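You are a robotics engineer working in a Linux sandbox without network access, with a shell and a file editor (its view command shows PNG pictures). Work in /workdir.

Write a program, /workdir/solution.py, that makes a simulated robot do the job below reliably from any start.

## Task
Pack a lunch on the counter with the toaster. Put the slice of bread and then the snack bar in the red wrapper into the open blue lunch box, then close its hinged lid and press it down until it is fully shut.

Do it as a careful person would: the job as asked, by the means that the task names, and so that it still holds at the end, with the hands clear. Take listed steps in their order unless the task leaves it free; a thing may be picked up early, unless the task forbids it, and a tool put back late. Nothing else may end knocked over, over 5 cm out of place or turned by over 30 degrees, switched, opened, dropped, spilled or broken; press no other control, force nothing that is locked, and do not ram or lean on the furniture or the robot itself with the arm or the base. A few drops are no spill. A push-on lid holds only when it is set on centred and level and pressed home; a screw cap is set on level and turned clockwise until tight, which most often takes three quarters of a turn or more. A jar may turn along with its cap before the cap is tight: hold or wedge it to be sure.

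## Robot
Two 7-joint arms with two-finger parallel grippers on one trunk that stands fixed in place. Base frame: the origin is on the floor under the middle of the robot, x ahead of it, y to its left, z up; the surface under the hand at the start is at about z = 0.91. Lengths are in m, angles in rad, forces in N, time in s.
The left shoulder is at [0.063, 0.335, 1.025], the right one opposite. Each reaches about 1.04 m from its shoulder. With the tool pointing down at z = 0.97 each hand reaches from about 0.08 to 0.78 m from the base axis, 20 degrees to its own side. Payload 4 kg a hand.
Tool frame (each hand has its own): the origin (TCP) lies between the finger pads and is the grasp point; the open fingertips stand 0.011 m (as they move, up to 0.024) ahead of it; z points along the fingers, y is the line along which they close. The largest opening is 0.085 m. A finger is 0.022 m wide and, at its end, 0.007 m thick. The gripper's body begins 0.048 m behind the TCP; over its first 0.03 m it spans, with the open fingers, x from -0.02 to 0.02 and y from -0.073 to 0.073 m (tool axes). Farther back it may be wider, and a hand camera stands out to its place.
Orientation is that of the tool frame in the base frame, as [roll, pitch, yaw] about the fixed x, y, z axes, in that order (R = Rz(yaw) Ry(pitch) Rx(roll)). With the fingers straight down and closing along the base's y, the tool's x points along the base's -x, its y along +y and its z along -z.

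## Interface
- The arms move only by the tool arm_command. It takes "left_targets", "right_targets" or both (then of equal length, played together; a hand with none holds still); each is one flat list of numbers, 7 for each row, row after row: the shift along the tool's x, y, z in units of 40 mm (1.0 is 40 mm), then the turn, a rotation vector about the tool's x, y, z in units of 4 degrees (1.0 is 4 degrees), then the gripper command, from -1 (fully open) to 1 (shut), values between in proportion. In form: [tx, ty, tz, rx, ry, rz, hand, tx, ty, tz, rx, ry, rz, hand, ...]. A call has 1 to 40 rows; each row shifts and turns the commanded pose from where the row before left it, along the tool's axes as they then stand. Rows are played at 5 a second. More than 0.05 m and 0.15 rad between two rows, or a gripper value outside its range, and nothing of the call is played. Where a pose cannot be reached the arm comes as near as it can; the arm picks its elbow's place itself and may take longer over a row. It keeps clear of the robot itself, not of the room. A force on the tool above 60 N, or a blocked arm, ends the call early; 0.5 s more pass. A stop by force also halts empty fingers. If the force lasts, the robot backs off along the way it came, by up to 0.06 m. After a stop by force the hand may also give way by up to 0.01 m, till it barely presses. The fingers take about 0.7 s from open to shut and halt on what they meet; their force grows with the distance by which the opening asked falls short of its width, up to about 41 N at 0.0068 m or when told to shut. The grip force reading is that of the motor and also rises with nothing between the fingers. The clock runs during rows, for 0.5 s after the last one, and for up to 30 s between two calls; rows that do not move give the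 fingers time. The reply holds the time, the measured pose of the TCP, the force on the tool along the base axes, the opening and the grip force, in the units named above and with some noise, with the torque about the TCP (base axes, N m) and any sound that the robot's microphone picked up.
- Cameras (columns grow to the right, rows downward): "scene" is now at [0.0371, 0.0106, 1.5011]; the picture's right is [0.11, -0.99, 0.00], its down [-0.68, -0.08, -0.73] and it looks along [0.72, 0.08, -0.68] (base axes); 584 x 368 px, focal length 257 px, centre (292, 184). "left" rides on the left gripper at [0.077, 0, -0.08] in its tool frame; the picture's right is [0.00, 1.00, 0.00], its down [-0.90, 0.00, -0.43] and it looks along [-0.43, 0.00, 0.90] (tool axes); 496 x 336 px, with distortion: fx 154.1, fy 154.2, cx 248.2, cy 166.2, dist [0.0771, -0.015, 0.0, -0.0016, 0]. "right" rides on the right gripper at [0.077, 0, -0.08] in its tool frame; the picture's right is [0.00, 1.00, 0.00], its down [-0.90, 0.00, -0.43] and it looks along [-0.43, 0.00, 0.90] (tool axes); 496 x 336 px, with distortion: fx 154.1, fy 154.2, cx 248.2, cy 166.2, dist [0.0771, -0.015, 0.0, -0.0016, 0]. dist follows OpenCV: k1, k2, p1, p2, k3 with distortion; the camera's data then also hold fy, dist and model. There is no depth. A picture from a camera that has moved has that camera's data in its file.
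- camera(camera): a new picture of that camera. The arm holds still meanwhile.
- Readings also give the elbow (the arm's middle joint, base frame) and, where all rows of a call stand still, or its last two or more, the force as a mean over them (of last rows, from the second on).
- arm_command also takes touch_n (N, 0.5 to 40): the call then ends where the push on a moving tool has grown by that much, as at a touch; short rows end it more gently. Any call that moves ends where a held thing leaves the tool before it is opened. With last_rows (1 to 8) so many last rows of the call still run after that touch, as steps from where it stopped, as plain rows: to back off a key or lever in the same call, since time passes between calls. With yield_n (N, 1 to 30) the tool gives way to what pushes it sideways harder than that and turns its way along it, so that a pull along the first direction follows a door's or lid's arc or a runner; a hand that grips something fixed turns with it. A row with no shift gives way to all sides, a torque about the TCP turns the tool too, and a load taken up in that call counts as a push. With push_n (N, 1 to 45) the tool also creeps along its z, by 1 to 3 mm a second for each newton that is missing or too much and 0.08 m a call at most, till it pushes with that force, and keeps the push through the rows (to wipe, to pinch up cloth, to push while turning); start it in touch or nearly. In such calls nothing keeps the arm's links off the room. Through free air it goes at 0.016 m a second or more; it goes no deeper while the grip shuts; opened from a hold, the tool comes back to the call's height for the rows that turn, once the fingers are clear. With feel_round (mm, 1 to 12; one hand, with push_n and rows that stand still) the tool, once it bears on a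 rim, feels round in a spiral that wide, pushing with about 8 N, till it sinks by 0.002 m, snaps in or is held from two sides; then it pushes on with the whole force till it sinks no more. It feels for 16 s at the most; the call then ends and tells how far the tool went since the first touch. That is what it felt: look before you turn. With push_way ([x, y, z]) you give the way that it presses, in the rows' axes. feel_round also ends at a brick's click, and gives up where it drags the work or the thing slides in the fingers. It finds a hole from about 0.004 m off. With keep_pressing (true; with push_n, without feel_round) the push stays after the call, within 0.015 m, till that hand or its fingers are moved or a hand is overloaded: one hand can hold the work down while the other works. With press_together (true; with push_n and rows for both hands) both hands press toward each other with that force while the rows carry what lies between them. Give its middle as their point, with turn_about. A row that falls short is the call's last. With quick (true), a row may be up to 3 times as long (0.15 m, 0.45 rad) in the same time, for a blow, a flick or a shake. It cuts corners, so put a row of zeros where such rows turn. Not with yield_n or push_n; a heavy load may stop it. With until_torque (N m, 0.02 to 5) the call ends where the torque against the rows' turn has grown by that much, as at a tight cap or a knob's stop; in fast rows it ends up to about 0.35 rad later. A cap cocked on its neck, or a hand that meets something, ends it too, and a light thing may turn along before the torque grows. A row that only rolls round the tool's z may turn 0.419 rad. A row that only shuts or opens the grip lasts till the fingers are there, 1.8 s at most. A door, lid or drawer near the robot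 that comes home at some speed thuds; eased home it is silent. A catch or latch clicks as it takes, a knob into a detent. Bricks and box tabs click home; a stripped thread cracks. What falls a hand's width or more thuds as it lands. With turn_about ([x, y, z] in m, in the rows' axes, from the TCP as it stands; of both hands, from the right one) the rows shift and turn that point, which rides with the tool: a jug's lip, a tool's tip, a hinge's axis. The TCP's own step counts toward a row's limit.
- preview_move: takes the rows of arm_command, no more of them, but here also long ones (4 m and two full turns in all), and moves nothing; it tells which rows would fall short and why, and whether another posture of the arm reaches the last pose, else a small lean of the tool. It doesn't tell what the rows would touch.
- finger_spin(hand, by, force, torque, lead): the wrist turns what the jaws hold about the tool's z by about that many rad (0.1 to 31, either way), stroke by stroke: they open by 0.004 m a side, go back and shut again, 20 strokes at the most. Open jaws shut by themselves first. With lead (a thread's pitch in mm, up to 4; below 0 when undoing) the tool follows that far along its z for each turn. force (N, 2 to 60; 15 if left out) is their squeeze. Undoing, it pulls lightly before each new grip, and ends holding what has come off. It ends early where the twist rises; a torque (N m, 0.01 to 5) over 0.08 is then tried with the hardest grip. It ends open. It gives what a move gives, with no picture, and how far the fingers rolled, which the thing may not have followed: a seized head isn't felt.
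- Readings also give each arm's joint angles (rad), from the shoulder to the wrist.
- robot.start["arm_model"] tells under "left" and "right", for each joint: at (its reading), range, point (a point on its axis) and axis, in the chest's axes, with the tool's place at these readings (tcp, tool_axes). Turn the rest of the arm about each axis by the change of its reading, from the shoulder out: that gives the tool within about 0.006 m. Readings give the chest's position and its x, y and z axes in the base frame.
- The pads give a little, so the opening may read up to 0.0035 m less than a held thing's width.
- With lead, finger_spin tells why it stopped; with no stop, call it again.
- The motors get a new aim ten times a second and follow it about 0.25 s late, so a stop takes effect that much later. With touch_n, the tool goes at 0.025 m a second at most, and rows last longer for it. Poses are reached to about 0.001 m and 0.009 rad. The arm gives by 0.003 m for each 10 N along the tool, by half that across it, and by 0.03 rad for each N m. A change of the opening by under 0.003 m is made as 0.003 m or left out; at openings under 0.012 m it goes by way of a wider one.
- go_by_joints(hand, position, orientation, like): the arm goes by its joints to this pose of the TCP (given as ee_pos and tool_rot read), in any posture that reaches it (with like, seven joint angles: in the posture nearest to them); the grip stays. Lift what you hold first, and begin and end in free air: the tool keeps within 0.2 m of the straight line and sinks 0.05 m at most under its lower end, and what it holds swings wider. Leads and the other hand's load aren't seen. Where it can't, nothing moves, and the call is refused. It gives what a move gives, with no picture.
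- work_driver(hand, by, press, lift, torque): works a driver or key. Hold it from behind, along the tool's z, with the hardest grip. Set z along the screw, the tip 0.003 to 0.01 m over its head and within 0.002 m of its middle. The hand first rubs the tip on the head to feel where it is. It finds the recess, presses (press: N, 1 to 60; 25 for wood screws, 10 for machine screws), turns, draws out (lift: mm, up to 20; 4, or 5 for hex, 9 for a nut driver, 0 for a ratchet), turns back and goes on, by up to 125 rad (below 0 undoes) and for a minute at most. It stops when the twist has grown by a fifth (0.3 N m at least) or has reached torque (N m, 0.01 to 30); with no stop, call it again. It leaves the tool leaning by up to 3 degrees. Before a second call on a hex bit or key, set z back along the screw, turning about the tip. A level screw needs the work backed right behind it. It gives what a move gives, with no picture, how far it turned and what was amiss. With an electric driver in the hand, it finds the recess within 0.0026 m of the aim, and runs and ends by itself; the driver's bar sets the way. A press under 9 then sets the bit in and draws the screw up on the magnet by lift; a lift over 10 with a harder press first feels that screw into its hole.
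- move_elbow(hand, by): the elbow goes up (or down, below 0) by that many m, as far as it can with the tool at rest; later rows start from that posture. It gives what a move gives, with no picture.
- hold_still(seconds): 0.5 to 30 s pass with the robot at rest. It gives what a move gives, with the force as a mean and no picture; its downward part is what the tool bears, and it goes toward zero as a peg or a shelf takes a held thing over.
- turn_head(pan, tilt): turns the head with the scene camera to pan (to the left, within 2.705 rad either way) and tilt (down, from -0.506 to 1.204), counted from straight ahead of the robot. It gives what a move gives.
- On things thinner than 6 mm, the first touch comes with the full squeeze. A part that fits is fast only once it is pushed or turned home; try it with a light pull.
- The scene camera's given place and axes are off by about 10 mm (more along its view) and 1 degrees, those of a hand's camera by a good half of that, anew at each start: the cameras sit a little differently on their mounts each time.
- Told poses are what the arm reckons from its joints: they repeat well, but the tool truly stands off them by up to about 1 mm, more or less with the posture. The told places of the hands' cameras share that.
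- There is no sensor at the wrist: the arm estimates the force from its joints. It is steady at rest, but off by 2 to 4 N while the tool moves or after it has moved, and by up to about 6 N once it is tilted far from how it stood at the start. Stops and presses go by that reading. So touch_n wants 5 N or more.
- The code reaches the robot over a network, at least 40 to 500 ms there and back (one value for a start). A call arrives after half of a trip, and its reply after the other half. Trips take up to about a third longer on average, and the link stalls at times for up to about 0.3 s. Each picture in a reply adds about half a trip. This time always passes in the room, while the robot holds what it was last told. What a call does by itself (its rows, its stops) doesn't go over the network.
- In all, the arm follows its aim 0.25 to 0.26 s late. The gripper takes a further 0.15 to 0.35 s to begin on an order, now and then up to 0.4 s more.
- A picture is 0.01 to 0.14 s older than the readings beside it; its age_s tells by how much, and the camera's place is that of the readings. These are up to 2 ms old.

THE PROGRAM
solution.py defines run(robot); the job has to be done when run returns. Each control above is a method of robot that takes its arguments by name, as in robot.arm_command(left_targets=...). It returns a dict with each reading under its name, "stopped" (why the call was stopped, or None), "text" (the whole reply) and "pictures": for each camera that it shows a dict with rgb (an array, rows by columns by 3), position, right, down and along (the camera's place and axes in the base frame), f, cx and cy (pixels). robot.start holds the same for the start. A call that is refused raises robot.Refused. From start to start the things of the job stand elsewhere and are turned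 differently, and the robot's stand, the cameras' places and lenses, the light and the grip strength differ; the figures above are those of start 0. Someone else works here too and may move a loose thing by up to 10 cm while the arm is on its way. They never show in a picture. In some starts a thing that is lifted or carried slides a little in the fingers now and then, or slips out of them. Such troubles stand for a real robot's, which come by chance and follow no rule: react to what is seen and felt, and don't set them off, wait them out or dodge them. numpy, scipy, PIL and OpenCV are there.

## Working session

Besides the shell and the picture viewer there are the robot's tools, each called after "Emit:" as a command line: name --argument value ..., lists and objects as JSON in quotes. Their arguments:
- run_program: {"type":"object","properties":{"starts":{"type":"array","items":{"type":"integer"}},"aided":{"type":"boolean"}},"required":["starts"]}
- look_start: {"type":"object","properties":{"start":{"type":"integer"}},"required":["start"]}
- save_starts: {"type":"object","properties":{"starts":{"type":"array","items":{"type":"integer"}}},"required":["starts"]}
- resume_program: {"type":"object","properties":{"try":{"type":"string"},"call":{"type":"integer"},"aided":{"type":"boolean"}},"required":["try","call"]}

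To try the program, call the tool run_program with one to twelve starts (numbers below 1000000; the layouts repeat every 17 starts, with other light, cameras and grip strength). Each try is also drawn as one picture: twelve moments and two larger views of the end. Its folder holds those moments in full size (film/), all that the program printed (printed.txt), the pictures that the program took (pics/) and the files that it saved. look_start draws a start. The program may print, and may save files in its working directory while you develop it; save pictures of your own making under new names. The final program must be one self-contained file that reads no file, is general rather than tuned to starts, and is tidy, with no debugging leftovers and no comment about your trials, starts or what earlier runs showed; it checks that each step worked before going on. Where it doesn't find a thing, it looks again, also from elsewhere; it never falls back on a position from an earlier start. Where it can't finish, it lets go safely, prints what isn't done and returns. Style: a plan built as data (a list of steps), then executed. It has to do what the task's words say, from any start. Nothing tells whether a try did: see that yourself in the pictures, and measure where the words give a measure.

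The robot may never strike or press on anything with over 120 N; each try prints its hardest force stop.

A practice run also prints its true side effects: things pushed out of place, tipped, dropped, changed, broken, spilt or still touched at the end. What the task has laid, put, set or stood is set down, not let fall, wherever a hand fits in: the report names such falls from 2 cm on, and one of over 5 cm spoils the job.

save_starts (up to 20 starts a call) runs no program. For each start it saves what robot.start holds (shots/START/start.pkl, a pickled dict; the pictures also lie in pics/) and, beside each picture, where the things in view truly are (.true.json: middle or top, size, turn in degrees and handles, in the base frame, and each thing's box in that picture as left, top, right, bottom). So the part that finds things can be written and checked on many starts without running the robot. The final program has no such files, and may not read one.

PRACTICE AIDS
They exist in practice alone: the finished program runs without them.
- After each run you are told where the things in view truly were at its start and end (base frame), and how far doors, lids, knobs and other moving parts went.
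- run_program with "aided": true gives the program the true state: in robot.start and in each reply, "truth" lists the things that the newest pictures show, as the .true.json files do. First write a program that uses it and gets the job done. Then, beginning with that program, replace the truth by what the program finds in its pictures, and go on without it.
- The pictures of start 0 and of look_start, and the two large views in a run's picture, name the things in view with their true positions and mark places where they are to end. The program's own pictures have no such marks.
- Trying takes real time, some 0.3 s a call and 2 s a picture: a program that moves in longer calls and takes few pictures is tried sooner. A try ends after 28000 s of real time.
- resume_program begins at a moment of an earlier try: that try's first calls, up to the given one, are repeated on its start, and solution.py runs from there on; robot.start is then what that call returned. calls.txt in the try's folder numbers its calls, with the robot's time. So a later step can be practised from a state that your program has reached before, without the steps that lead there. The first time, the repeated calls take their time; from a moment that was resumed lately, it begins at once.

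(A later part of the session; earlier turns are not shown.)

```bash
cd /workdir; cat src/a_head.py src/b_arm.py src/c_motion.py
```

```text
"""Pack a lunch: the bread, then the snack bar, go into the lunch box, and its lid is pressed shut.

The slice is too soft to be pinched off the counter, so it is slid a little over the counter's
front edge, taken there by its faces and laid down flat in the box. Every thing is found in the
pictures and looked at again just before it is touched. PLAN, at the end, lists the steps.
"""
from collections import Counter
from contextlib import suppress
from dataclasses import dataclass, replace
from functools import lru_cache
from itertools import product
from typing import Callable, NamedTuple

import cv2
import numpy as np
from scipy.optimize import least_squares, minimize
from scipy.spatial.transform import Rotation

HANDS = ("left", "right")
UP = np.array([0.0, 0.0, 1.0])
DEG = np.pi / 180
TOP = 0.91                      # height of the counter

BREAD_SIZE = np.array([0.113, 0.106, 0.013])
BAR_SIZE = np.array([0.125, 0.034, 0.021])
BOX_SIZE = np.array([0.210, 0.138, 0.043])
TOASTER_SIZE = np.array([0.27, 0.17, 0.19])
FLOOR = TOP + 0.003             # height of the box's floor
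HINGE = np.array([0.0, 0.071, 0.044])       # from the middle of the box's foot
LID_REACH, LID_DEPTH = 0.140, 0.026

OPEN, SHUT = 0.085, 0.002       # openings of the jaws


class Setback(Exception):
    """Something did not go as meant; the step has to be looked at afresh."""


# ---------------------------------------------------------------- geometry

def unit(v):
    return v / np.linalg.norm(v, axis=-1, keepdims=True)


def wrap(angle, period=2 * np.pi):
    return (angle + period / 2) % period - period / 2


def heading(angle):
    return np.array([np.cos(angle), np.sin(angle), 0.0])


def spin(axis, angle):
    """The rotation by an angle about a unit axis."""
    x, y, z = axis
    cross = np.array([[0, -z, y], [z, 0, -x], [-y, x, 0]])
    return np.eye(3) + np.sin(angle) * cross + (1 - np.cos(angle)) * cross @ cross


def turn_between(a, b):
    """The rotation vector, in a's axes, that turns axes a into axes b."""
    return Rotation.from_matrix(a.T @ b).as_rotvec()


def pointing(azimuth, pitch, roll=0.0):
    """Tool axes with the fingers toward an azimuth and pitched down; unrolled, the camera is on top."""
    z = heading(azimuth) * np.cos(pitch) - UP * np.sin(pitch)
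    x = heading(azimuth) * np.sin(pitch) + UP * np.cos(pitch)
    return np.column_stack([x, np.cross(z, x), z]) @ spin(UP, roll)


def fingertip(width):
    """How far the fingertips stand ahead of the TCP at an opening."""
    return np.sqrt(0.0571 ** 2 - (np.asarray(width) / 2 - 0.005) ** 2) - 0.0321


class Pose(NamedTuple):
    place: np.ndarray
    axes: np.ndarray
    width: float

    def shifted(self, by):
        return self._replace(place=self.place + by)

    def backed(self, by):
        return self.shifted(-by * self.axes[:, 2])


def by_tips(point, axes, width):
    """The pose that puts the middle between the fingertips at a point."""
    return Pose(point - axes[:, 2] * fingertip(width), axes, width)


def by_lower_tip(point, axes, width):
    """The pose that puts the end of the lower pad at a point."""
    return by_tips(point + axes[:, 1] * np.sign(axes[2, 1]) * width / 2, axes, width)


def interpolate(start, goals, step):
    """Poses that lead through the goals, at most `step` m and five times as many rad apart."""
    poses = []
    for goal in goals:
        shift, turn = goal.place - start.place, turn_between(start.axes, goal.axes)
        angle = np.linalg.norm(turn)
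        count = max(1, int(np.ceil(max(np.linalg.norm(shift) / step, angle / min(5 * step, 0.14)))))
        for part in np.arange(1, count + 1) / count:
            axes = start.axes @ spin(turn / max(angle, 1e-9), angle * part)
            poses.append(Pose(start.place + shift * part, axes, goal.width))
        start = goal
    return poses


class Solid(NamedTuple):
    """A block, grown all round by a radius."""
    name: str
    middle: np.ndarray
    half: np.ndarray
    axes: np.ndarray = np.eye(3)
    radius: float = 0.0

    def distance(self, points):
        beyond = np.abs((points - self.middle) @ self.axes) - self.half
        outside = np.sqrt((np.maximum(beyond, 0) ** 2).sum(-1))
        return outside + np.minimum(beyond.max(-1), 0) - self.radius


def block(name, origin, axes, low, high, radius=0.0):
    """The solid between two corners that are given in a frame."""
    low, high = np.array(low, float), np.array(high, float)
    return Solid(name, origin + axes @ (low + high) / 2, (high - low) / 2, axes, radius)


def rod(name, a, b, radius):
    along = b - a
    axes = pointing(np.arctan2(along[1], along[0]), -np.arcsin(unit(along)[2]))
    return Solid(name, (a + b) / 2, UP * np.linalg.norm(along) / 2, axes, radius)


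def clearance(points, radii, solids):
    """The gap from each of some balls to the nearest solid."""
    gap = np.full(points.shape[:-1], np.inf)
    for solid in solids:
        gap = np.minimum(gap, solid.distance(points))
    return gap - radii


# ---------------------------------------------------------------- the arms

PAD_BALLS = 16


@lru_cache
def hand_balls(width):
    """Balls (x, y, z, radius; tool axes) that cover the hand; the first PAD_BALLS are the pads."""
    face, end = width / 2, float(fingertip(width))
    swing = np.arcsin(0.0375 / 0.0571) - np.arcsin((face - 0.005) / 0.0571)
    knuckle = (0.0306 + 0.0315 * np.cos(swing), -0.084 + 0.0315 * np.sin(swing))
    pads = [(0.0075, face + 0.0035, end - 0.004, 0.004), (0.007, face + 0.004, end - 0.013, 0.005),
            (0.006, face + 0.005, end - 0.023, 0.006), (0.005, face + 0.007, end - 0.034, 0.008)]
    links = [(0.007, face + 0.014, end - 0.046, 0.012), (0.007, face + 0.022, end - 0.054, 0.011),
             (0.006, (face + 0.024 + knuckle[0]) / 2, (end - 0.054 + knuckle[1]) / 2, 0.012),
             (0.006, *knuckle, 0.012), (0.0, 0.022, -0.07, 0.022)]
    balls = [(sx * x, sy * y, z, r) for x, y, z, r in pads + links for sx in (-1, 1) for sy in (-1, 1)]
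    balls += [(0, 0, z, 0.048) for z in (-0.12, -0.16, -0.2, -0.24)]
    balls += [(0.082, y, -0.097, 0.027) for y in (-0.045, -0.015, 0.015, 0.045)]
    return np.array(balls + [(0.052, 0, -0.12, 0.028)])


class Arm:
    """Kinematics of one arm, for many postures at once."""
    LINK_RADIUS = 0.055
    PARKED = np.array([-1.25, 0.25, 0, 1.2, 0, 1.69, 1.5])      # swung out to the side

    def __init__(self, start, hand):
        model = start["arm_model"][hand]
        chest, to_base = np.array(start["chest position"]), np.array(start["chest axes"]).T
        self.first = np.array(model["at"])
        self.low, self.high = np.array(model["range"]).T
        self.points = chest + np.array(model["point"]) @ to_base.T
        self.axes = unit(np.array(model["axis"]) @ to_base.T)
        self.tcp = chest + to_base @ model["tcp"]
        self.tool = Rotation.from_matrix(to_base @ np.array(model["tool_axes"]).T).as_matrix()
        self.cross = -np.cross(self.axes[:, None], np.eye(3))
        self.shoulder = self.points[1]
        self.wrist_back = np.linalg.norm(self.points[5] - self.tcp)

    def forward(self, q):
        """TCP, tool axes, and the points and axes of the joints."""
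        angles = (q - self.first)[..., None, None]
        turns = np.eye(3) + np.sin(angles) * self.cross + (1 - np.cos(angles)) * (self.cross @ self.cross)
        frames = [turns[:, 0]]
        for i in range(1, 7):
            frames.append(frames[-1] @ turns[:, i])
        frames = np.stack(frames, 1)
        links = np.diff(np.vstack([self.points, self.tcp]), axis=0)
        ends = self.points[0] + np.cumsum(np.einsum("njab,jb->nja", frames, links), axis=1)
        points = np.concatenate([np.broadcast_to(self.points[0], (len(q), 1, 3)), ends[:, :-1]], 1)
        return ends[:, -1], frames[:, -1] @ self.tool, points, np.einsum("njab,jb->nja", frames, self.axes)

    def solve(self, q, pose, rounds):
        """Least joint changes that bring postures to a pose, and the error that was left."""
        for _ in range(rounds):
            tcp, tool, points, axes = self.forward(q)
            turn = Rotation.from_matrix(pose.axes @ tool.transpose(0, 2, 1)).as_rotvec()
            error = np.hstack([pose.place - tcp, 0.3 * turn])
            rates = np.concatenate([np.cross(axes, tcp[:, None] - points), 0.3 * axes], 2)
            square = rates.transpose(0, 2, 1) @ rates + 1e-4 * np.eye(6)
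            change = (rates @ np.linalg.solve(square, error[..., None]))[..., 0]
            q = q + change / np.maximum(1, np.abs(change).max(1, keepdims=True) / 0.5)
        return q, np.linalg.norm(error, axis=1)

    def apart(self, a, b):
        """How far the elbow or the hand of one posture is from that of another."""
        tcp, tool, points, _ = self.forward(np.array([a, b]))
        marks = np.stack([points[:, 3], points[:, 5], tcp, tcp + 0.1 * tool[..., 0]], 1)
        return np.linalg.norm(marks[0] - marks[1], axis=1).max()

    def margin(self, q):
        return np.minimum(q - self.low, self.high - q).min(-1)

    def postures(self, pose, near, rng):
        """Distinct postures that reach a pose; the one that `near` leads to comes first."""
        seeds = np.vstack([near, rng.uniform(self.low, self.high, (90, 7))])
        q, error = self.solve(seeds, pose, 25)
        q = wrap(q)
        kept = []
        for posture in q[(error < 5e-4) & (self.margin(q) > 0.1)]:
            if all(np.abs(posture - other).max() > 0.25 for other in kept):
                kept.append(posture)
        return np.array(kept).reshape(-1, 7)

    def spare_reach(self, places, axes):
        """How far the wrist is within its reach, for each pose of the tool."""
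        stretch = np.linalg.norm(places - self.wrist_back * axes[..., 2] - self.shoulder, axis=1)
        return np.minimum(stretch - 0.26, 0.728 - stretch)

    def link_gap(self, q, solids):
        """The gap between the arm's links and the solids, for each posture."""
        points = self.forward(q)[2]
        parts = np.linspace(0.2, 1, 5)[:, None]
        balls = [points[:, None, a] * (1 - parts) + points[:, None, b] * parts for a, b in ((1, 3), (3, 5))]
        return clearance(np.concatenate(balls, 1), self.LINK_RADIUS, solids).min(1)

    def gap(self, q, width, solids):
        """The gap between the whole arm with its hand and the solids, for each posture."""
        tcp, tool = self.forward(q)[:2]
        balls = hand_balls(width)
        points = tcp[:, None] + balls[:, :3] @ tool.transpose(0, 2, 1)
        hand = clearance(points, balls[:, 3], solids + [self.foot()]).min(1)
        return np.minimum(hand, self.link_gap(q, solids))

    def foot(self):
        return rod("robot", self.shoulder - 0.3 * UP, self.shoulder, self.LINK_RADIUS + 0.03)

    def solids(self, q):
        """The arm in one posture, as the other arm has to keep clear of it."""
        tcp, _, points, _ = self.forward(q[None])
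        joints = [points[0, 1], points[0, 3], points[0, 5], tcp[0]]
        return [self.foot()] + [rod("robot", a, b, 0.1) for a, b in zip(joints, joints[1:])]


# ---------------------------------------------------------------- planning and playing motions

@dataclass
class Leg:
    """A stretch of the tool's way."""
    name: str
    goals: list
    step: float = 0.03          # m for each row
    touches: tuple = ()         # solids that the pads and the load may touch
    load: np.ndarray = None     # balls (x, y, z, radius; tool axes) of what is held or dragged
    solids: list = None         # in place of the room's solids, where those move along
    roams: bool = False         # any clear way to the goal will do, turning about the vertical


@dataclass
class Motion:
    """One way of doing something: a hand, its first pose, and the legs from there."""
    hand: str
    start: Pose
    legs: list
    cost: float = 0.0
    grip: tuple = None          # how the hand holds what the motion picks up
    posture: np.ndarray = None

    def part(self, *names):
        return [leg for leg in self.legs if leg.name in names]

    def moved(self, old, new, names=None):
        """The motion with the named legs (or all) taken along from one spot to another."""
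        def along(pose):
            return Pose(new.at(old.local(pose.place)), new.axes @ old.axes.T @ pose.axes, pose.width)

        return replace(self, legs=[replace(leg, goals=[along(goal) for goal in leg.goals])
                                   if names is None or leg.name in names else leg for leg in self.legs])


def shortfall(value, wanted):
    """0 at or above the wanted value, rising to 1 at zero."""
    return np.clip(1 - value / wanted, 0, None) ** 2


def find_way(start, goal, gap, wanted, bounds, rng, attempts):
    """Stops that lead to the goal on straight lines along which `gap` stays wide enough, or None."""
    ends = np.array([start, goal])
    end_gaps = np.minimum(gap(ends) - 0.003, wanted)

    def free(a, b):
        states = np.linspace(a, b, int(np.abs(b - a).sum() / 0.05) + 2)
        from_ends = np.abs(states[:, None] - ends).max(2)
        return (gap(states) >= np.minimum((end_gaps + 0.05 * from_ends).min(1), wanted)).all()

    if free(start, goal):
        return [goal]
    trees = [[[start]], [[goal]]]
    for attempt in range(attempts):
        growing, other = trees[attempt % 2], trees[1 - attempt % 2]
        aim = start + (goal - start) * rng.uniform() + rng.normal(0, 0.3 + attempt / 500, len(start))
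        aim = np.clip(aim, *bounds)
        branch = min(growing, key=lambda way: np.linalg.norm(way[-1] - aim))
        aim = branch[-1] + (aim - branch[-1]) / max(1, np.abs(aim - branch[-1]).max() / 0.6)
        if not free(branch[-1], aim):
            continue
        growing.append(branch + [aim])
        meeting = min(other, key=lambda way: np.linalg.norm(way[-1] - aim))
        if free(aim, meeting[-1]):
            way = (growing[-1] + meeting[::-1])[::1 if attempt % 2 == 0 else -1]
            stops, i = [], 0
            while i < len(way) - 1:
                i = next(j for j in range(len(way) - 1, i, -1) if j == i + 1 or free(way[i], way[j]))
                stops.append(way[i])
            return stops
    return None


def tool_gaps(places, axes, hand, leg, solids):
    """For each pose of the tool, the gap from the hand and its load to what they may not touch."""
    untouched = [solid for solid in solids if solid.name not in leg.touches]
    groups = [(hand[..., :PAD_BALLS, :], untouched), (hand[..., PAD_BALLS:, :], solids)]
    groups += [] if leg.load is None else [(leg.load, untouched)]
    gaps = [clearance(places[:, None] + balls[..., :3] @ axes.transpose(0, 2, 1), balls[..., 3], near).min(1)
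            for balls, near in groups]
    if leg.load is not None and not leg.roams:
        gaps[2] += max(0, 0.006 - gaps[2][0])
    return np.min(gaps, 0)


class Body:
    """The robot's two arms: picks motions that fit the room, and plays them."""

    def __init__(self, robot, room):
        self.robot, self.room = robot, room
        self.reading = robot.start
        self.arms = {hand: Arm(robot.start, hand) for hand in HANDS}
        self.width = {hand: min(robot.start[hand + "_width"], OPEN) for hand in HANDS}
        self.carrying = None        # the motion that picked up what is held
        self.clicks = 0
        self.rng = np.random.default_rng(0)
        head = np.array(robot.start["pictures"]["scene"]["position"])
        self.trunk = [block("robot", head, np.eye(3), (-0.2, -0.07, -0.05), (0, 0.07, 0.05), 0.04),
                      rod("robot", np.array([-0.08, 0, 1.0]), np.array([-0.08, 0, head[2]]), 0.035),
                      rod("robot", np.array([-0.12, 0, 0.7]), np.array([-0.12, 0, 1.0]), 0.08),
                      block("robot", np.zeros(3), np.eye(3), (-0.4, -0.5, 0), (0.2, 0.5, 0.78)),
                      block("behind", np.zeros(3), np.eye(3), (-2, -2, 0), (-0.4, 2, 3))]

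    def pose(self, hand):
        axes = Rotation.from_euler("xyz", self.reading[hand + "_tool_rot"]).as_matrix()
        return Pose(np.array(self.reading[hand + "_ee_pos"]), axes, self.width[hand])

    def posture(self, hand):
        return np.array(self.reading[hand + "_joint angles"])

    def lowest(self, hand):
        """The height of the pads' lowest corner."""
        pose = self.pose(hand)
        tips = pose.place + fingertip(pose.width) * pose.axes[:, 2]
        return tips[2] - np.abs(pose.axes[2, :2]) @ (0.011, pose.width / 2 + 0.007)

    def is_parked(self, hand):
        return self.arms[hand].apart(self.posture(hand), Arm.PARKED) < 0.04

    def robot_solids(self, hand, other_parked=True):
        other = HANDS[1 - HANDS.index(hand)]
        arm = self.arms[other]
        return self.trunk + arm.solids(Arm.PARKED if other_parked else self.posture(other))

    # -- choosing

    def insist(self, motions, purpose, **options):
        motion = self.choose(motions, **options)
        if motion is None:
            raise Setback(f"there is no clear way to {purpose}")
        return motion

    def choose(self, motions, from_here=False, patience=8, room=None):
        """The cheapest of the motions that the arm can follow with room to spare, or None."""
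        room, best, tried, fitting = (room or self.room).solids(), None, 0, []
        for motion in motions:
            keys = [motion.start] + [goal for leg in motion.legs for goal in leg.goals]
            places, axes = np.array([pose.place for pose in keys]), np.array([pose.axes for pose in keys])
            if self.arms[motion.hand].spare_reach(places, axes).min() > 0:
                fitting.append(replace(motion, cost=motion.cost + 0.3 * self.is_parked(motion.hand)))
        fitting.sort(key=lambda motion: motion.cost)
        for motion in fitting:
            bound = best.cost if best else np.inf
            if motion.cost >= bound or best and tried >= patience:
                break
            motion = self.rate_tool(motion, room)
            if motion.cost < bound:
                motion = self.rate_arm(self.with_detours(motion, room), room, from_here)
                best, tried = motion if motion.cost < bound else best, tried + 1
        return best

    def rate_tool(self, motion, room):
        """Add the cost of the hand's and its load's nearness to things."""
        robot = self.robot_solids(motion.hand) + [self.arms[motion.hand].foot()]
        pose, cost = motion.start, motion.cost
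        for leg in motion.legs or [Leg("stay", [motion.start])]:
            way = [pose] + (leg.goals if leg.roams else interpolate(pose, leg.goals, 0.02))
            gaps = tool_gaps(np.array([p.place for p in way]), np.array([p.axes for p in way]),
                             np.array([hand_balls(p.width) for p in way]), leg, (leg.solids or room) + robot)
            if gaps[1:].min() < 0.003:
                return replace(motion, cost=np.inf)
            pose, cost = way[-1], cost + shortfall(gaps[1:].min(), 0.02)
        return replace(motion, cost=cost)

    def with_detours(self, motion, room):
        """Give each roaming leg a clear way; places count in units of 0.25 m, beside the turn in rad."""
        arm, start, legs, cost = self.arms[motion.hand], motion.start, [], motion.cost
        solids = room + self.robot_solids(motion.hand) + [arm.foot()]
        for leg in motion.legs:
            goal = leg.goals[-1]
            if leg.roams:
                def turned(states):
                    return states[:, :3] / 4, Rotation.from_rotvec(states[:, 3:] * UP).as_matrix() @ start.axes

                def gap(states):
                    places, axes = turned(states)
                    wrist = clearance(places - arm.wrist_back * axes[..., 2], arm.LINK_RADIUS, solids)
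                    return np.min([tool_gaps(places, axes, hand_balls(goal.width), leg, solids), wrist,
                                   arm.spare_reach(places, axes) + 0.02], 0)

                first = np.append(4 * start.place, 0)
                last = np.append(4 * goal.place, Rotation.from_matrix(goal.axes @ start.axes.T).as_rotvec()[2])
                bounds = np.minimum(first, last) - (1, 1, 0, 0.5), np.maximum(first, last) + (0.5, 1.2, 0.7, 0.5)
                stops = find_way(first, last, gap, 0.022, bounds, self.rng, 160)
                if stops is None:
                    return replace(motion, cost=np.inf)
                vias = [Pose(place, axes, goal.width) for place, axes in zip(*turned(np.array(stops)))]
                leg = replace(leg, goals=vias[:-1] + [goal])
                cost += 0.2 * np.linalg.norm(np.diff([first, *stops], axis=0), axis=1).sum()
            start = goal
            legs.append(leg)
        return replace(motion, legs=legs, cost=cost)

    def rate_arm(self, motion, room, from_here):
        """Find the posture from which the arm follows the motion most easily, and add its cost."""
        if not np.isfinite(motion.cost):
            return motion
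        arm, now = self.arms[motion.hand], self.posture(motion.hand)
        poses = [motion.start] + interpolate(motion.start, [goal for leg in motion.legs for goal in leg.goals], 0.02)
        firsts = now[None] if from_here else arm.postures(motion.start, now, self.rng)
        track, alive = [firsts], np.arange(len(firsts))
        for pose in poses:
            if not len(alive):
                return replace(motion, cost=np.inf)
            before = track[-1][alive]
            q, error = arm.solve(before, pose, 3)
            track.append(track[-1].copy())
            track[-1][alive] = q
            alive = alive[(error < 0.002) & (arm.margin(q) > 0.1) & (np.abs(q - before).max(1) < 0.4)]
        if not len(alive):
            return replace(motion, cost=np.inf)
        track = np.array(track)[:, alive]
        solids = room + self.robot_solids(motion.hand)
        gap = arm.link_gap(track[::2].reshape(-1, 7), solids).reshape(-1, len(alive)).min(0)
        costs = (2 * shortfall(arm.margin(track).min(0), 0.45) + 2 * shortfall(gap, 0.06)
                 + 0.15 * np.abs(track[0] - now).max(1) + 0.03 * np.abs(track[0] - now).sum(1)
                 + 0.02 * np.abs(np.diff(track, axis=0)).sum((0, 2)))
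        costs[gap < 0.01] = np.inf
        return replace(motion, cost=motion.cost + costs.min(), posture=track[0, costs.argmin()])

    # -- moving

    def travel(self, hand, goal):
        """Go through free air to a posture."""
        arm, solids = self.arms[hand], self.room.solids() + self.robot_solids(hand, other_parked=False)
        stops = find_way(self.posture(hand), goal, lambda q: arm.gap(q, self.width[hand], solids), 0.035,
                         (arm.low + 0.15, arm.high - 0.15), self.rng, 1500)
        if stops is None:
            raise Setback("no free way for the arm")
        for stop in stops:
            now = self.posture(hand)
            for q in np.linspace(now, stop, int(np.ceil(np.abs(stop - now).max() / 0.8)) + 1)[1:]:
                tcp, tool = arm.forward(q[None])[:2]
                try:
                    self.reading = self.robot.go_by_joints(
                        hand=hand, position=tcp[0].tolist(), like=q.tolist(),
                        orientation=Rotation.from_matrix(tool[0]).as_euler("xyz").tolist())
                except self.robot.Refused as refusal:
                    raise Setback(f"a move was refused: {refusal}")
                if self.reading["stopped"] or arm.apart(self.posture(hand), q) > 0.05:
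                    raise Setback(f"the arm did not arrive: {self.reading['stopped']}")

    def park(self, hand):
        if not self.is_parked(hand):
            self.travel(hand, Arm.PARKED)

    def reach(self, motion):
        """Bring the hand to the first pose of a motion, with the other arm out of the way."""
        hand = motion.hand
        self.park(HANDS[1 - HANDS.index(hand)])
        if np.abs(motion.posture - self.posture(hand)).max() > 0.12:
            self.travel(hand, motion.posture)
        now = self.pose(hand)
        if (now.width != motion.start.width or np.linalg.norm(now.place - motion.start.place) > 0.001
                or np.linalg.norm(turn_between(now.axes, motion.start.axes)) > 0.01):
            self.follow(hand, Leg("start", [motion.start] * 2))

    def send(self, hand, poses, **options):
        """Play up to 40 poses as rows and return the reply."""
        rows, before = [], self.pose(hand)
        for pose in poses:
            rows += [*(before.axes.T @ (pose.place - before.place) / 0.04),
                     *(turn_between(before.axes, pose.axes) / (4 * DEG)),
                     np.clip(1 - 2 * pose.width / OPEN, -1, 1)]
            before = pose
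        try:
            self.reading = self.robot.arm_command(**{hand + "_targets": [float(x) for x in rows]}, **options)
        except self.robot.Refused as refusal:
            raise Setback(f"a move was refused: {refusal}")
        self.width[hand] = poses[-1].width
        self.clicks += "heard: click" in self.reading["text"]
        if self.room.held and "left the tool" in (self.reading["stopped"] or ""):
            name, self.room.held = self.room.held, None
            setattr(self.room, name, None)
            raise Setback(f"the {name} slipped out of the fingers")
        return self.reading

    def follow(self, hand, *legs, **options):
        """Play legs to their end, or raise a Setback."""
        poses = [self.pose(hand)]
        for leg in legs:
            poses += interpolate(poses[-1], leg.goals, leg.step)
        for i in range(1, len(poses), 40):
            part = poses[i:i + 40]
            reply, now = self.send(hand, part, **options), self.pose(hand)
            if (reply["stopped"] or np.linalg.norm(now.place - part[-1].place) > 0.005
                    or np.linalg.norm(turn_between(now.axes, part[-1].axes)) > 0.05):
                raise Setback(f"the move '{legs[-1].name}' ended early: {reply['stopped']}")

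    def back_off(self, hand):
        """Move a hand that stands close to things out into free air, the way that gains most room."""
        pose, arm, solids = self.pose(hand), self.arms[hand], self.room.solids()
        leg = Leg("back off", [], load=self.carrying.grip.load() if self.room.held else None, roams=True)

        def gaps(shift):
            places, axes = pose.place + np.linspace(0, 1, 8)[:, None] * shift, np.array([pose.axes] * 8)
            wrist = clearance(places - arm.wrist_back * pose.axes[:, 2], arm.LINK_RADIUS, solids)
            return np.min([tool_gaps(places, axes, hand_balls(pose.width), leg, solids), wrist,
                           arm.spare_reach(places, axes) + 0.02, np.full(8, 0.03)], 0)

        if gaps(UP)[0] < 0.03:
            ways = [0.07 * unit(up * UP - back * pose.axes[:, 2] - toward * unit(pose.place * (1, 1, 0)))
                    for up, back, toward in product((0, 1, 2), (0, 1), (0, 1)) if up or back]
            goal = pose.shifted(max(ways, key=lambda shift: gaps(shift).sum()))
            for _ in range(3):
                if not self.send(hand, interpolate(self.pose(hand), [goal], 0.01))["stopped"]:
                    break

    def jaws(self, hand, width):
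        """Set the opening and return what it then reads."""
        return self.send(hand, [self.pose(hand)._replace(width=width)] * 4)[hand + "_width"]
```

```bash
cd /workdir; cat src/d_room.py src/e_shot.py src/f_calib.py src/g_find.py
```

```text
# ---------------------------------------------------------------- what is known of the room

class Spot(NamedTuple):
    """Where a thing stands: the middle of its foot, and its turn about the vertical."""
    place: np.ndarray
    yaw: float

    @property
    def axes(self):
        return spin(UP, self.yaw)

    def at(self, local):
        return self.place + np.asarray(local) @ self.axes.T

    def local(self, points):
        return (points - self.place) @ self.axes

    def differs(self, other, shift, turn, period=2 * np.pi):
        return np.linalg.norm((self.place - other.place)[:2]) > shift or abs(wrap(self.yaw - other.yaw, period)) > turn

    def solid(self, name, size, radius=0.0):
        return block(name, self.place, self.axes, size * (-0.5, -0.5, 0), size * (0.5, 0.5, 1), radius)


def lid_frame(box, angle):
    """The hinge's middle and the lid's axes; the lid lies along their -y, its back is toward z."""
    return box.at(HINGE), box.axes @ spin((1, 0, 0), -angle)


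@dataclass
class Room:
    corner: Spot = None         # the counter's front left corner, x leading in from its front edge
    toaster: Spot = None
    fruit: Spot = None
    bread: Spot = None
    bar: Spot = None
    box: Spot = None
    lid: float = 105 * DEG
    held: str = None            # the name of what a hand holds

    def in_box(self, name):
        spot = getattr(self, name)
        return (spot is not None and self.box is not None and name != self.held
                and (np.abs(self.box.local(spot.place)[:2]) < BOX_SIZE[:2] / 2).all())

    def changed_since(self, earlier):
        """Whether a loose thing is further from its earlier spot than a motion can simply follow."""
        pairs = [(getattr(self, name), getattr(earlier, name)) for name in ("box", "bread", "bar", "fruit")]
        return any(now and (then is None or now.differs(then, 0.007, 6 * DEG, np.pi)) for now, then in pairs)

    def put(self, name, spot):
        """Note where a thing is; what lies in the box goes along with it."""
        for content in [thing for thing in ("bread", "bar") if name == "box" and self.in_box(thing)]:
            old = getattr(self, content)
            setattr(self, content, Spot(spot.at(self.box.local(old.place)), old.yaw + spot.yaw - self.box.yaw))
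        setattr(self, name, spot)

    def solids(self):
        if self.corner is None:
            return [block("counter", np.zeros(3), np.eye(3), (0.22, -2, 0), (2, 2, TOP + 0.19)),
                    block("cabinet", np.zeros(3), np.eye(3), (0.47, -2, TOP + 0.49), (2, 2, 3))]
        fixed = (("counter", (0, -0.65, -1), (1, 0, 0)),
                 ("hob", (0, 0, -1), (1, 2, 0.003)),
                 ("hob", (-0.07, 0, -1), (0, 2, -0.03)),
                 ("pans", (0.03, 0.22, 0), (1, 2, 0.15)),
                 ("wall", (0.59, -1, -1), (1, 2, 2)),
                 ("cabinet", (0.195, -1, 0.498), (1, -0.065, 2)),
                 ("hood", (0.05, -1, 0.72), (1, 2, 2)))
        solids = [block(name, self.corner.place, self.corner.axes, low, high) for name, low, high in fixed]
        for name, size, spare in (("toaster", TOASTER_SIZE, 0.005), ("bread", BREAD_SIZE, 0),
                                  ("fruit", np.array([0.03, 0.03, 0.033]), 0.017), ("bar", BAR_SIZE, 0)):
            if getattr(self, name) is not None and name != self.held:
                solids.append(getattr(self, name).solid(name, size, spare))
        if self.toaster is not None:
            solids.append(self.toaster.solid("toaster", TOASTER_SIZE * (1.2, 0.4, 0.9), 0.01))
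        if self.box is not None:
            for side in (-1, 1):
                for middle, size in (((side * 0.101, 0, 0), (0.008, 0.138, 0.043)),
                                     ((0, side * 0.066, 0), (0.21, 0.008, 0.043))):
                    solids.append(Spot(self.box.at(middle), self.box.yaw).solid("box", np.array(size)))
            solids.append(block("lid", *lid_frame(self.box, self.lid),
                                (-0.106, -LID_REACH - 0.003, 0), (0.106, 0, LID_DEPTH)))
        return solids


# ---------------------------------------------------------------- pictures

class Shot:
    """A picture, the camera that took it, and the convex bodies (screens) that may have hidden things."""

    def __init__(self, camera, picture, screens):
        self.camera, self.rgb, self.screens = camera, np.ascontiguousarray(picture["rgb"]), screens
        self.focal = np.array([picture["f"], picture.get("fy", picture["f"])])
        self.centre = np.array([picture["cx"], picture["cy"]]) - 0.5
        self.bend = np.array(picture.get("dist", np.zeros(5)), float)
        self.told_place = np.array(picture["position"], float)
        told = np.column_stack([picture["right"], picture["down"], picture["along"]])
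        self.told_axes = Rotation.from_matrix(told).as_matrix()
        self.correct(np.zeros(6))

    def settle(self, mount):
        """Take the final mounting error, and mark the pixels that are clear of the screens."""
        self.correct(mount)
        ahead = [screen for screen in self.screens if ((screen - self.place) @ self.axes[:, 2]).max() > 0.03]
        self.clear = 1 - self.silhouette(ahead)
        return self

    def correct(self, mount):
        """Apply the camera's mounting error: a shift and a turn, both in its own axes."""
        self.place = self.told_place + self.told_axes @ mount[:3]
        self.axes = self.told_axes @ Rotation.from_rotvec(mount[3:]).as_matrix()

    def pixels(self, points):
        seen = (points - self.place) @ self.axes
        flat = seen[..., :2] / np.maximum(seen[..., 2:], 0.005)
        x, y = flat[..., 0], flat[..., 1]
        k1, k2, p1, p2, k3 = self.bend
        r2 = np.minimum(x * x + y * y, 4)
        bent = flat * (1 + r2 * (k1 + r2 * (k2 + r2 * k3)))[..., None]
        x, y = np.clip(x, -2, 2), np.clip(y, -2, 2)
        bent += np.stack([2 * p1 * x * y + p2 * (r2 + 2 * x * x), p1 * (r2 + 2 * y * y) + 2 * p2 * x * y], -1)
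        return np.clip(self.centre + self.focal * bent, -5000, 5000)

    def rays(self, pixels):
        flat = cv2.undistortPoints(((pixels - self.centre) / self.focal).reshape(-1, 1, 2), np.eye(3), self.bend)
        return np.column_stack([flat[:, 0], np.ones(len(flat))]) @ self.axes.T

    def on_level(self, pixels, height):
        """The points at a height that pixels show."""
        rays = self.rays(pixels)
        return self.place + rays * (height - self.place[2]) / np.minimum(rays[:, 2:], -1e-3)

    def sample(self, image, points):
        """An image of this shot, read where the points (rows by columns by 3) fall; 0 outside it."""
        return cv2.remap(image, self.pixels(points).astype(np.float32), None, cv2.INTER_LINEAR)

    def silhouette(self, parts):
        """The pixels that convex parts, each given by its corners, cover."""
        canvas = np.zeros(self.rgb.shape[:2], np.uint8)
        for part in parts:
            cv2.fillConvexPoly(canvas, cv2.convexHull(np.int32(np.round(self.pixels(part) * 16))), 1, cv2.LINE_8, 4)
        return canvas

    def share_in_view(self, points):
        return float(self.sample(self.clear * 255, points[None]).mean() / 255)


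def cubes(middles, halves):
    return middles[:, None] + np.array(list(product((-1, 1), repeat=3))) * np.reshape(halves, (-1, 1, 3))


def hand_screens(pose, whole):
    """Convex bodies along the fingers and round the palm, and for the whole hand its body and camera."""
    balls = hand_balls(pose.width)
    corners = cubes(balls[:, :3], (balls[:, 3:] * 0.8 + 0.002).repeat(3, 1))
    screens = [corners[i + side:i + 8:2] for i, side in product(range(0, PAD_BALLS + 12, 4), (0, 1))]
    screens.append(cubes(np.array([[0, 0, -0.058]]), (0.022, 0.06, 0.015)))
    if whole:
        screens += [corners[-13:-5], corners[-5:]]
    return [pose.place + screen.reshape(-1, 3) @ pose.axes.T for screen in screens]


def link_screens(joints):
    places = np.vstack([np.linspace(joints[a], joints[b], 8) for a, b in ((1, 3), (3, 5))])
    corners = cubes(places, [0.055] * 3)
    return [corners[i:i + 2].reshape(-1, 3) for i in range(len(corners) - 1)]


def level_grid(middle, half, cell, height):
    """A square grid of points on a level; rows run along x, columns along y."""
    steps = np.arange(-half, half + cell / 2, cell)
    x, y = np.meshgrid(middle[0] + steps, middle[1] + steps, indexing="ij")
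    return np.stack([x, y, np.full_like(x, height)], -1)


# ---------------------------------------------------------------- calibration on the wood grain

def bare_wood(shot):
    """Where a shot shows bare wood."""
    hue, saturation, value = cv2.split(cv2.cvtColor(cv2.blur(shot.rgb, (3, 3)), cv2.COLOR_RGB2HSV))
    warm = (hue > 4) & (hue < 29) & (saturation > 50) & (value > 50)
    return np.uint8(warm)


def grain_matches(shots, middle, reach):
    """Pairs of pixels in two shots that show the same patch of grain, with how sharply they match."""
    cell, half = 0.002, 14
    grid = level_grid(middle, 0.36, cell, TOP)
    grains, usable = [], []
    for shot in shots:
        wood = shot.sample(bare_wood(shot) * 255, grid) > 250
        grey = np.log(shot.sample(shot.rgb[..., 1].astype(np.float32), grid) + 10) * wood
        local = cv2.GaussianBlur(grey, (0, 0), 5) / (cv2.GaussianBlur(np.float32(wood), (0, 0), 5) + 1e-3)
        grains.append(cv2.GaussianBlur(np.clip(grey - local, -0.15, 0.15) * wood, (0, 0), 1.2))
        usable.append(cv2.blur(np.float32(wood), (2 * half + 5,) * 2) > 0.98)
    matches, wide = [], half + reach
    lattice = range(wide, len(grid) - wide, 16)
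    for a, b in product(range(len(shots)), repeat=2):
        found = []
        for row, col in product(lattice, lattice) if a < b else ():
            if not (usable[a][row, col] and usable[b][row, col]):
                continue
            score = cv2.matchTemplate(grains[b][row - wide:row + wide + 1, col - wide:col + wide + 1],
                                      grains[a][row - half:row + half + 1, col - half:col + half + 1],
                                      cv2.TM_CCOEFF_NORMED)
            i, j = np.unravel_index(score.argmax(), score.shape)
            if score[i, j] < 0.7 or not (0 < i < 2 * reach and 0 < j < 2 * reach):
                continue
            s = score[i - 1:i + 2, j - 1:j + 2].astype(float)
            twist = (s[0, 2] + s[2, 0] - s[0, 0] - s[2, 2]) / 4
            bend = np.array([[2 * s[1, 1] - s[0, 1] - s[2, 1], twist], [twist, 2 * s[1, 1] - s[1, 0] - s[1, 2]]])
            if np.linalg.eigvalsh(bend)[0] > 0.004:
                offset = (i - reach, j - reach) + np.linalg.solve(bend, [s[2, 1] - s[0, 1], s[1, 2] - s[1, 0]]) / 2
                found.append((grid[row, col], grid[row, col] + np.append(offset * cell, 0),
                              np.linalg.cholesky(bend / np.trace(bend))))
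        if found:
            here, there, sharpness = map(np.array, zip(*found))
            matches.append((shots[a], shots[a].pixels(here), shots[b], shots[b].pixels(there), sharpness))
    return matches


def calibrate(shots, middle):
    """Each camera's mounting error, such that all shots agree on where the counter's grain lies."""
    cameras = HANDS + ("scene",)
    spread = np.concatenate([np.repeat([0.006, 0.6 * DEG], 3) * (2 if c == "scene" else 1) for c in cameras])

    def misfit(errors):
        mounts = dict(zip(cameras, (errors * spread).reshape(-1, 6)))
        for shot in shots:
            shot.correct(mounts[shot.camera])
        apart = [np.einsum("ni,nij->nj", (a.on_level(in_a, TOP) - b.on_level(in_b, TOP))[:, :2], sharpness).ravel()
                 for a, in_a, b, in_b, sharpness in matches]
        return np.concatenate([*apart, errors * 0.0006])

    errors = np.zeros(len(spread))
    for reach, slack in ((20, 0.004), (8, 0.0015), (4, 0.0007)):
        matches = grain_matches(shots, middle, reach)
        errors = least_squares(misfit, errors, loss="cauchy", f_scale=slack, max_nfev=25).x
        left_over = misfit(errors)
    agreeing = (np.abs(left_over) < 0.001).sum() // 2
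    return dict(zip(cameras, (errors * spread).reshape(-1, 6))), agreeing, len(left_over) // 2


# ---------------------------------------------------------------- finding things

def rounded(half_x, half_y, radius, height):
    """The outline of a rectangle with round corners, at a height."""
    angles = np.arange(4)[:, None] * np.pi / 2 + np.linspace(0, np.pi / 2, 4)
    middles = np.array([[1, 1], [-1, 1], [-1, -1], [1, -1]])[:, None] * (half_x - radius, half_y - radius)
    flat = (middles + radius * np.stack([np.cos(angles), np.sin(angles)], -1)).reshape(-1, 2)
    return np.column_stack([flat, np.full(len(flat), height)])


# Shapes, as the corners of convex parts. The bread's x points to its domed end; its pale crumb lies off-centre.
TRAY = np.vstack([rounded(0.097, 0.061, 0.018, 0), rounded(0.104, 0.068, 0.02, 0.043)])
LID = np.vstack([rounded(0.104, 0.068, 0.02, 0), rounded(0.100, 0.064, 0.02, LID_DEPTH)]) - (0, HINGE[1], 0)
BAR = np.vstack([rounded(0.062, 0.017, 0.001, 0.0105), rounded(0.05, 0.014, 0.001, 0.021),
                 rounded(0.05, 0.014, 0.001, 0)])
CRUMB = [rounded(0.050, 0.042, 0.007, BREAD_SIZE[2]) + (-0.005, 0.003, 0),
         rounded(0.012, 0.012, 0.011, BREAD_SIZE[2]) + (0.033, 0.041, 0)]
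TOASTER = np.vstack([rounded(0.135, 0.085, 0.04, 0), rounded(0.13, 0.08, 0.04, 0.18)])


def box_shape(spot, lid):
    hinge, axes = lid_frame(spot, lid)
    return [spot.at(TRAY), hinge + LID @ axes.T]


def standing(x, y, yaw, rise=0.0):
    return Spot(np.array([x, y, TOP + rise]), float(wrap(yaw)))


def ramp(x, low, high):
    return np.clip((x - low) / (high - low), 0, 1).astype(np.float32)


def channels(shot):
    return cv2.split(cv2.GaussianBlur(shot.rgb.astype(np.float32), (0, 0), 0.7))


def blueness(shot):
    red, green, blue = channels(shot)
    return ramp((blue - np.maximum(red, green)) / (blue + red + 20), 0.02, 0.12)


def redness(shot):
    red, green, blue = channels(shot)
    return ramp((red - 2 * green + blue) / (red + green + 20), 0.12, 0.3) * (red > 1.3 * blue)


def greenness(shot):
    red, green, blue = channels(shot)
    return ramp((green - red) / (green + red + 20), -0.05, -0.01) * (green > 1.5 * blue + 10)


def darkness(shot):
    return ramp(channels(shot)[0], 120, 80) * (1 - blueness(shot))


def paleness(shot):
    """The share of blue in warm, light colours: higher on crumb than on crust or wood."""
    red, green, blue = channels(shot)
    return blue / (red + 10) * ((red > 70) & (red > blue) & (green > blue))


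def outlines(mask):
    return cv2.findContours(np.uint8(mask), cv2.RETR_EXTERNAL, cv2.CHAIN_APPROX_SIMPLE)[0]


def filled(outline, like):
    return cv2.drawContours(np.zeros(like.shape, np.float32), [outline], -1, 1, -1)


def patches(shot, mask, height, corner, least, most):
    """(place, outline) of each patch of a mask that lies over the counter or hob and has a fitting area."""
    found = []
    for outline in outlines(mask * shot.clear):
        if cv2.contourArea(outline) > 20:
            moments = cv2.moments(np.float32(shot.on_level(np.float64(outline[:, 0]), height)[:, :2]))
            if least < moments["m00"] < most:
                place = np.array([moments["m10"] / moments["m00"], moments["m01"] / moments["m00"], TOP])
                x, y, _ = corner.local(place)
                if -0.03 < x < 0.6 and -0.62 < y < 0.3:
                    found.append((place, outline))
    return found


class Match(NamedTuple):
    """A fitted shape, with how well it covers its mask and how much of it is in view."""
    spot: Spot = None
    overlap: float = 0.0
    in_view: float = 0.0
    lid: float = None


class Evidence:
    """Masks of a thing in some shots, against which shapes are scored."""

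    def __init__(self, shots, masks):
        self.views = [(shot, mask * shot.clear) for shot, mask in zip(shots, masks)]

    def overlap(self, parts):
        """Intersection over union of a shape's silhouette and the masks."""
        both = either = 0.0
        for shot, mask in self.views:
            canvas = shot.silhouette(parts) & shot.clear
            drawn = cv2.countNonZero(canvas)
            common = cv2.mean(mask, canvas)[0] * drawn
            both, either = both + common, either + drawn + cv2.sumElems(mask)[0] - common
        return both / max(either, 1)

    def fit(self, shape, guesses, steps, tries=1):
        """The parameters with which a shape covers the masks best, its overlap and its share in view."""
        def misfit(scaled):
            return -self.overlap(shape(*(scaled * steps)))

        def polish(scaled, size):
            simplex = scaled + size * np.vstack([np.zeros(len(steps)), np.eye(len(steps))])
            return minimize(misfit, scaled, method="Nelder-Mead",
                            options=dict(initial_simplex=simplex, xatol=size / 12, fatol=1, maxfev=150))

        ranked = sorted(np.array(guesses) / steps, key=misfit)[:tries]
        best = polish(min((polish(guess, 1.0) for guess in ranked), key=lambda r: r.fun).x, 0.3).x * steps
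        parts = shape(*best)
        return best, self.overlap(parts), max(shot.share_in_view(parts[0]) for shot, _ in self.views)


def find_corner(shots, middle):
    """The counter's front left corner: two straight edges that all shots show in the same place."""
    steps = np.arange(-0.45, 0.451, 0.002)
    flat = level_grid((0, 0), 0.45, 0.002, 0)
    images = [np.dstack([np.log(shot.rgb.astype(np.float32) + 20), cv2.erode(shot.clear, None, borderValue=0)])
              for shot in shots]

    def peak(strengths, wanted):
        profile = np.convolve(np.mean(strengths, 0), [0.25, 0.5, 0.25], "same") * wanted
        i = int(np.clip(profile.argmax(), 1, len(profile) - 2))
        before, top, after = profile[i - 1:i + 2]
        return top, i + 1, steps[i + 1] + 0.001 * (after - before) / (2 * top - before - after + 1e-9)

    def edges(yaw):
        frame, fronts, sides = standing(*middle[:2], yaw), [], []
        views = [shot.sample(image, frame.at(flat)) for shot, image in zip(shots, images)]
        for view in views:
            band = view[:, np.abs(steps) < 0.22]
            seen = band[2:, :, 3] * band[:-2, :, 3] > 0.99
            change = np.linalg.norm(band[2:, :, :3] - band[:-2, :, :3], axis=-1)
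            fronts.append(np.log(0.02 + ((np.minimum(change, 0.5) * seen).sum(1) + 1) / (seen.sum(1) + 20)) + 4)
        front, row, x = peak(fronts, steps[1:-1] < 0)
        for view in views:
            band = view[row + 10:row + 220]
            seen = band[:, 2:, 3] * band[:, :-2, 3] > 0.99
            sides.append(((band[:, :-2, 0] - band[:, 2:, 0]) * seen).sum(0) / (seen.sum(0) + 30))
        side, _, y = peak(sides, steps[1:-1] > 0)
        return front + side, Spot(frame.at((x, y, 0)), yaw)

    return max(map(edges, np.arange(-6, 6.1, 1.0) * DEG), key=lambda found: found[0])[1]


def find_toaster(shots, corner):
    """The big dark block on the counter."""
    masks = []
    for shot in shots:
        over_counter = corner.at(list(product((0.1, 0.6), (-0.6, -0.03), (0, 0.19))))
        zone = filled(cv2.convexHull(np.int32(shot.pixels(over_counter))), shot.clear)
        masks.append(darkness(shot) * zone)
    guesses = [corner.at((x, y, 0))[:2] for x in np.arange(0.15, 0.5, 0.04) for y in np.arange(-0.55, -0.1, 0.04)]
    best, *score = Evidence(shots, masks).fit(lambda x, y: [standing(x, y, corner.yaw).at(TOASTER)],
                                              guesses, np.array([0.02, 0.02]))
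    return Match(standing(*best, corner.yaw), *score)


def find_fruit(shot, corner):
    found = patches(shot, greenness(shot) > 0.5, TOP + 0.023, corner, 0.0006, 0.008)
    found = [(place, outline) for place, outline in found if corner.local(place)[1] < 0]
    return Spot(max(found, key=lambda patch: cv2.contourArea(patch[1]))[0], 0.0) if found else None


def find_box(shots, corner, near, lids):
    """The box, searched round a spot or (None) everywhere; with several lid angles, the angle is fitted too."""
    zone, masks, places = block("zone", corner.place, corner.axes, (0, -0.6, 0), (0.58, 0.25, 0.15)), [], []
    for shot in shots:
        blue = blueness(shot)
        masks.append(np.zeros_like(blue))
        for outline in outlines((blue > 0.5) * shot.clear):
            rays = unit(shot.rays(np.float64(outline[:, 0])))
            inside = zone.distance(shot.place + np.arange(0.05, 1.2, 0.02)[:, None, None] * rays) < 0
            if cv2.contourArea(outline) > 150 and inside.any(0).mean() > 0.4:
                masks[-1] += filled(outline, blue)
                places.append(np.median(shot.on_level(np.float64(outline[:, 0]), TOP + 0.05), 0))
    if not places:
        return Match()
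    if near:
        guesses = [(*near.place[:2], near.yaw, lid) for lid in lids]
    else:
        offsets = np.array(list(product(np.arange(-0.09, 0.1, 0.03), repeat=2)))
        guesses = [(*place, yaw * DEG, lid) for place in np.median(places, 0)[:2] + offsets
                   for yaw in range(0, 360, 20) for lid in lids[:2]]
    free = 4 if len(lids) > 1 else 3
    best, *score = Evidence(shots, masks).fit(
        lambda x, y, yaw, lid=lids[0]: box_shape(standing(x, y, yaw), lid),
        np.array(guesses)[:, :free], np.array([0.01, 0.01, 6 * DEG, 6 * DEG])[:free], 2 if near else 5)
    return Match(standing(*best[:3]), *score, best[3] if free == 4 else lids[0])


def find_bar(shot, corner, rise=0.0):
    red = cv2.morphologyEx(np.uint8(redness(shot) > 0.5), cv2.MORPH_CLOSE, np.ones((3, 3), np.uint8))
    matches = [Match()]
    for place, outline in patches(shot, red, TOP + rise + 0.012, corner, 0.0015, 0.01):
        best, *score = Evidence([shot], [filled(cv2.convexHull(outline), red)]).fit(
            lambda x, y, yaw: [standing(x, y, yaw, rise).at(BAR)],
            [(*place[:2], yaw * DEG) for yaw in range(0, 180, 10)], np.array([0.005, 0.005, 5 * DEG]))
        matches.append(Match(standing(*best, rise), *score))
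    return max(matches, key=lambda match: match.overlap)


def find_bread(shot, corner, rise=0.0):
    pale, found = paleness(shot), []
    for level in np.arange(0.4, 0.8, 0.03):
        mask = cv2.morphologyEx(np.uint8(pale > level), cv2.MORPH_OPEN, np.ones((5, 5), np.uint8))
        for place, outline in patches(shot, mask, TOP + rise + BREAD_SIZE[2], corner, 0.004, 0.012):
            patch = filled(outline, pale)
            inner, outer = (cv2.dilate(patch, np.ones((size, size), np.uint8)) for size in (5, 13))
            ring = pale[(outer > inner) & (shot.clear > 0)]
            if len(ring):
                found.append((np.percentile(pale[patch > 0], 20) / (np.percentile(ring, 80) + 0.01), place, patch))
    tried, matches = [], [Match()]
    for contrast, place, patch in sorted(found, key=lambda candidate: -candidate[0]):
        if contrast < 1.15 or any(np.linalg.norm(place - other) < 0.04 for other in tried):
            continue
        tried.append(place)
        crumb = np.median(pale[patch > 0])
        mask = ramp(pale, 0.74 * crumb, 0.86 * crumb) * cv2.dilate(patch, np.ones((7, 7), np.uint8))
        guesses = [(*standing(*place[:2], yaw).at((0.005, -0.003, 0))[:2], yaw) for yaw in np.arange(0, 360, 15) * DEG]
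        best, *score = Evidence([shot], [mask]).fit(
            lambda x, y, yaw: [standing(x, y, yaw, rise).at(part) for part in CRUMB],
            guesses, np.array([0.005, 0.005, 5 * DEG]), 6)
        matches.append(Match(standing(*best, rise), *score))
    return max(matches, key=lambda match: match.overlap)
```

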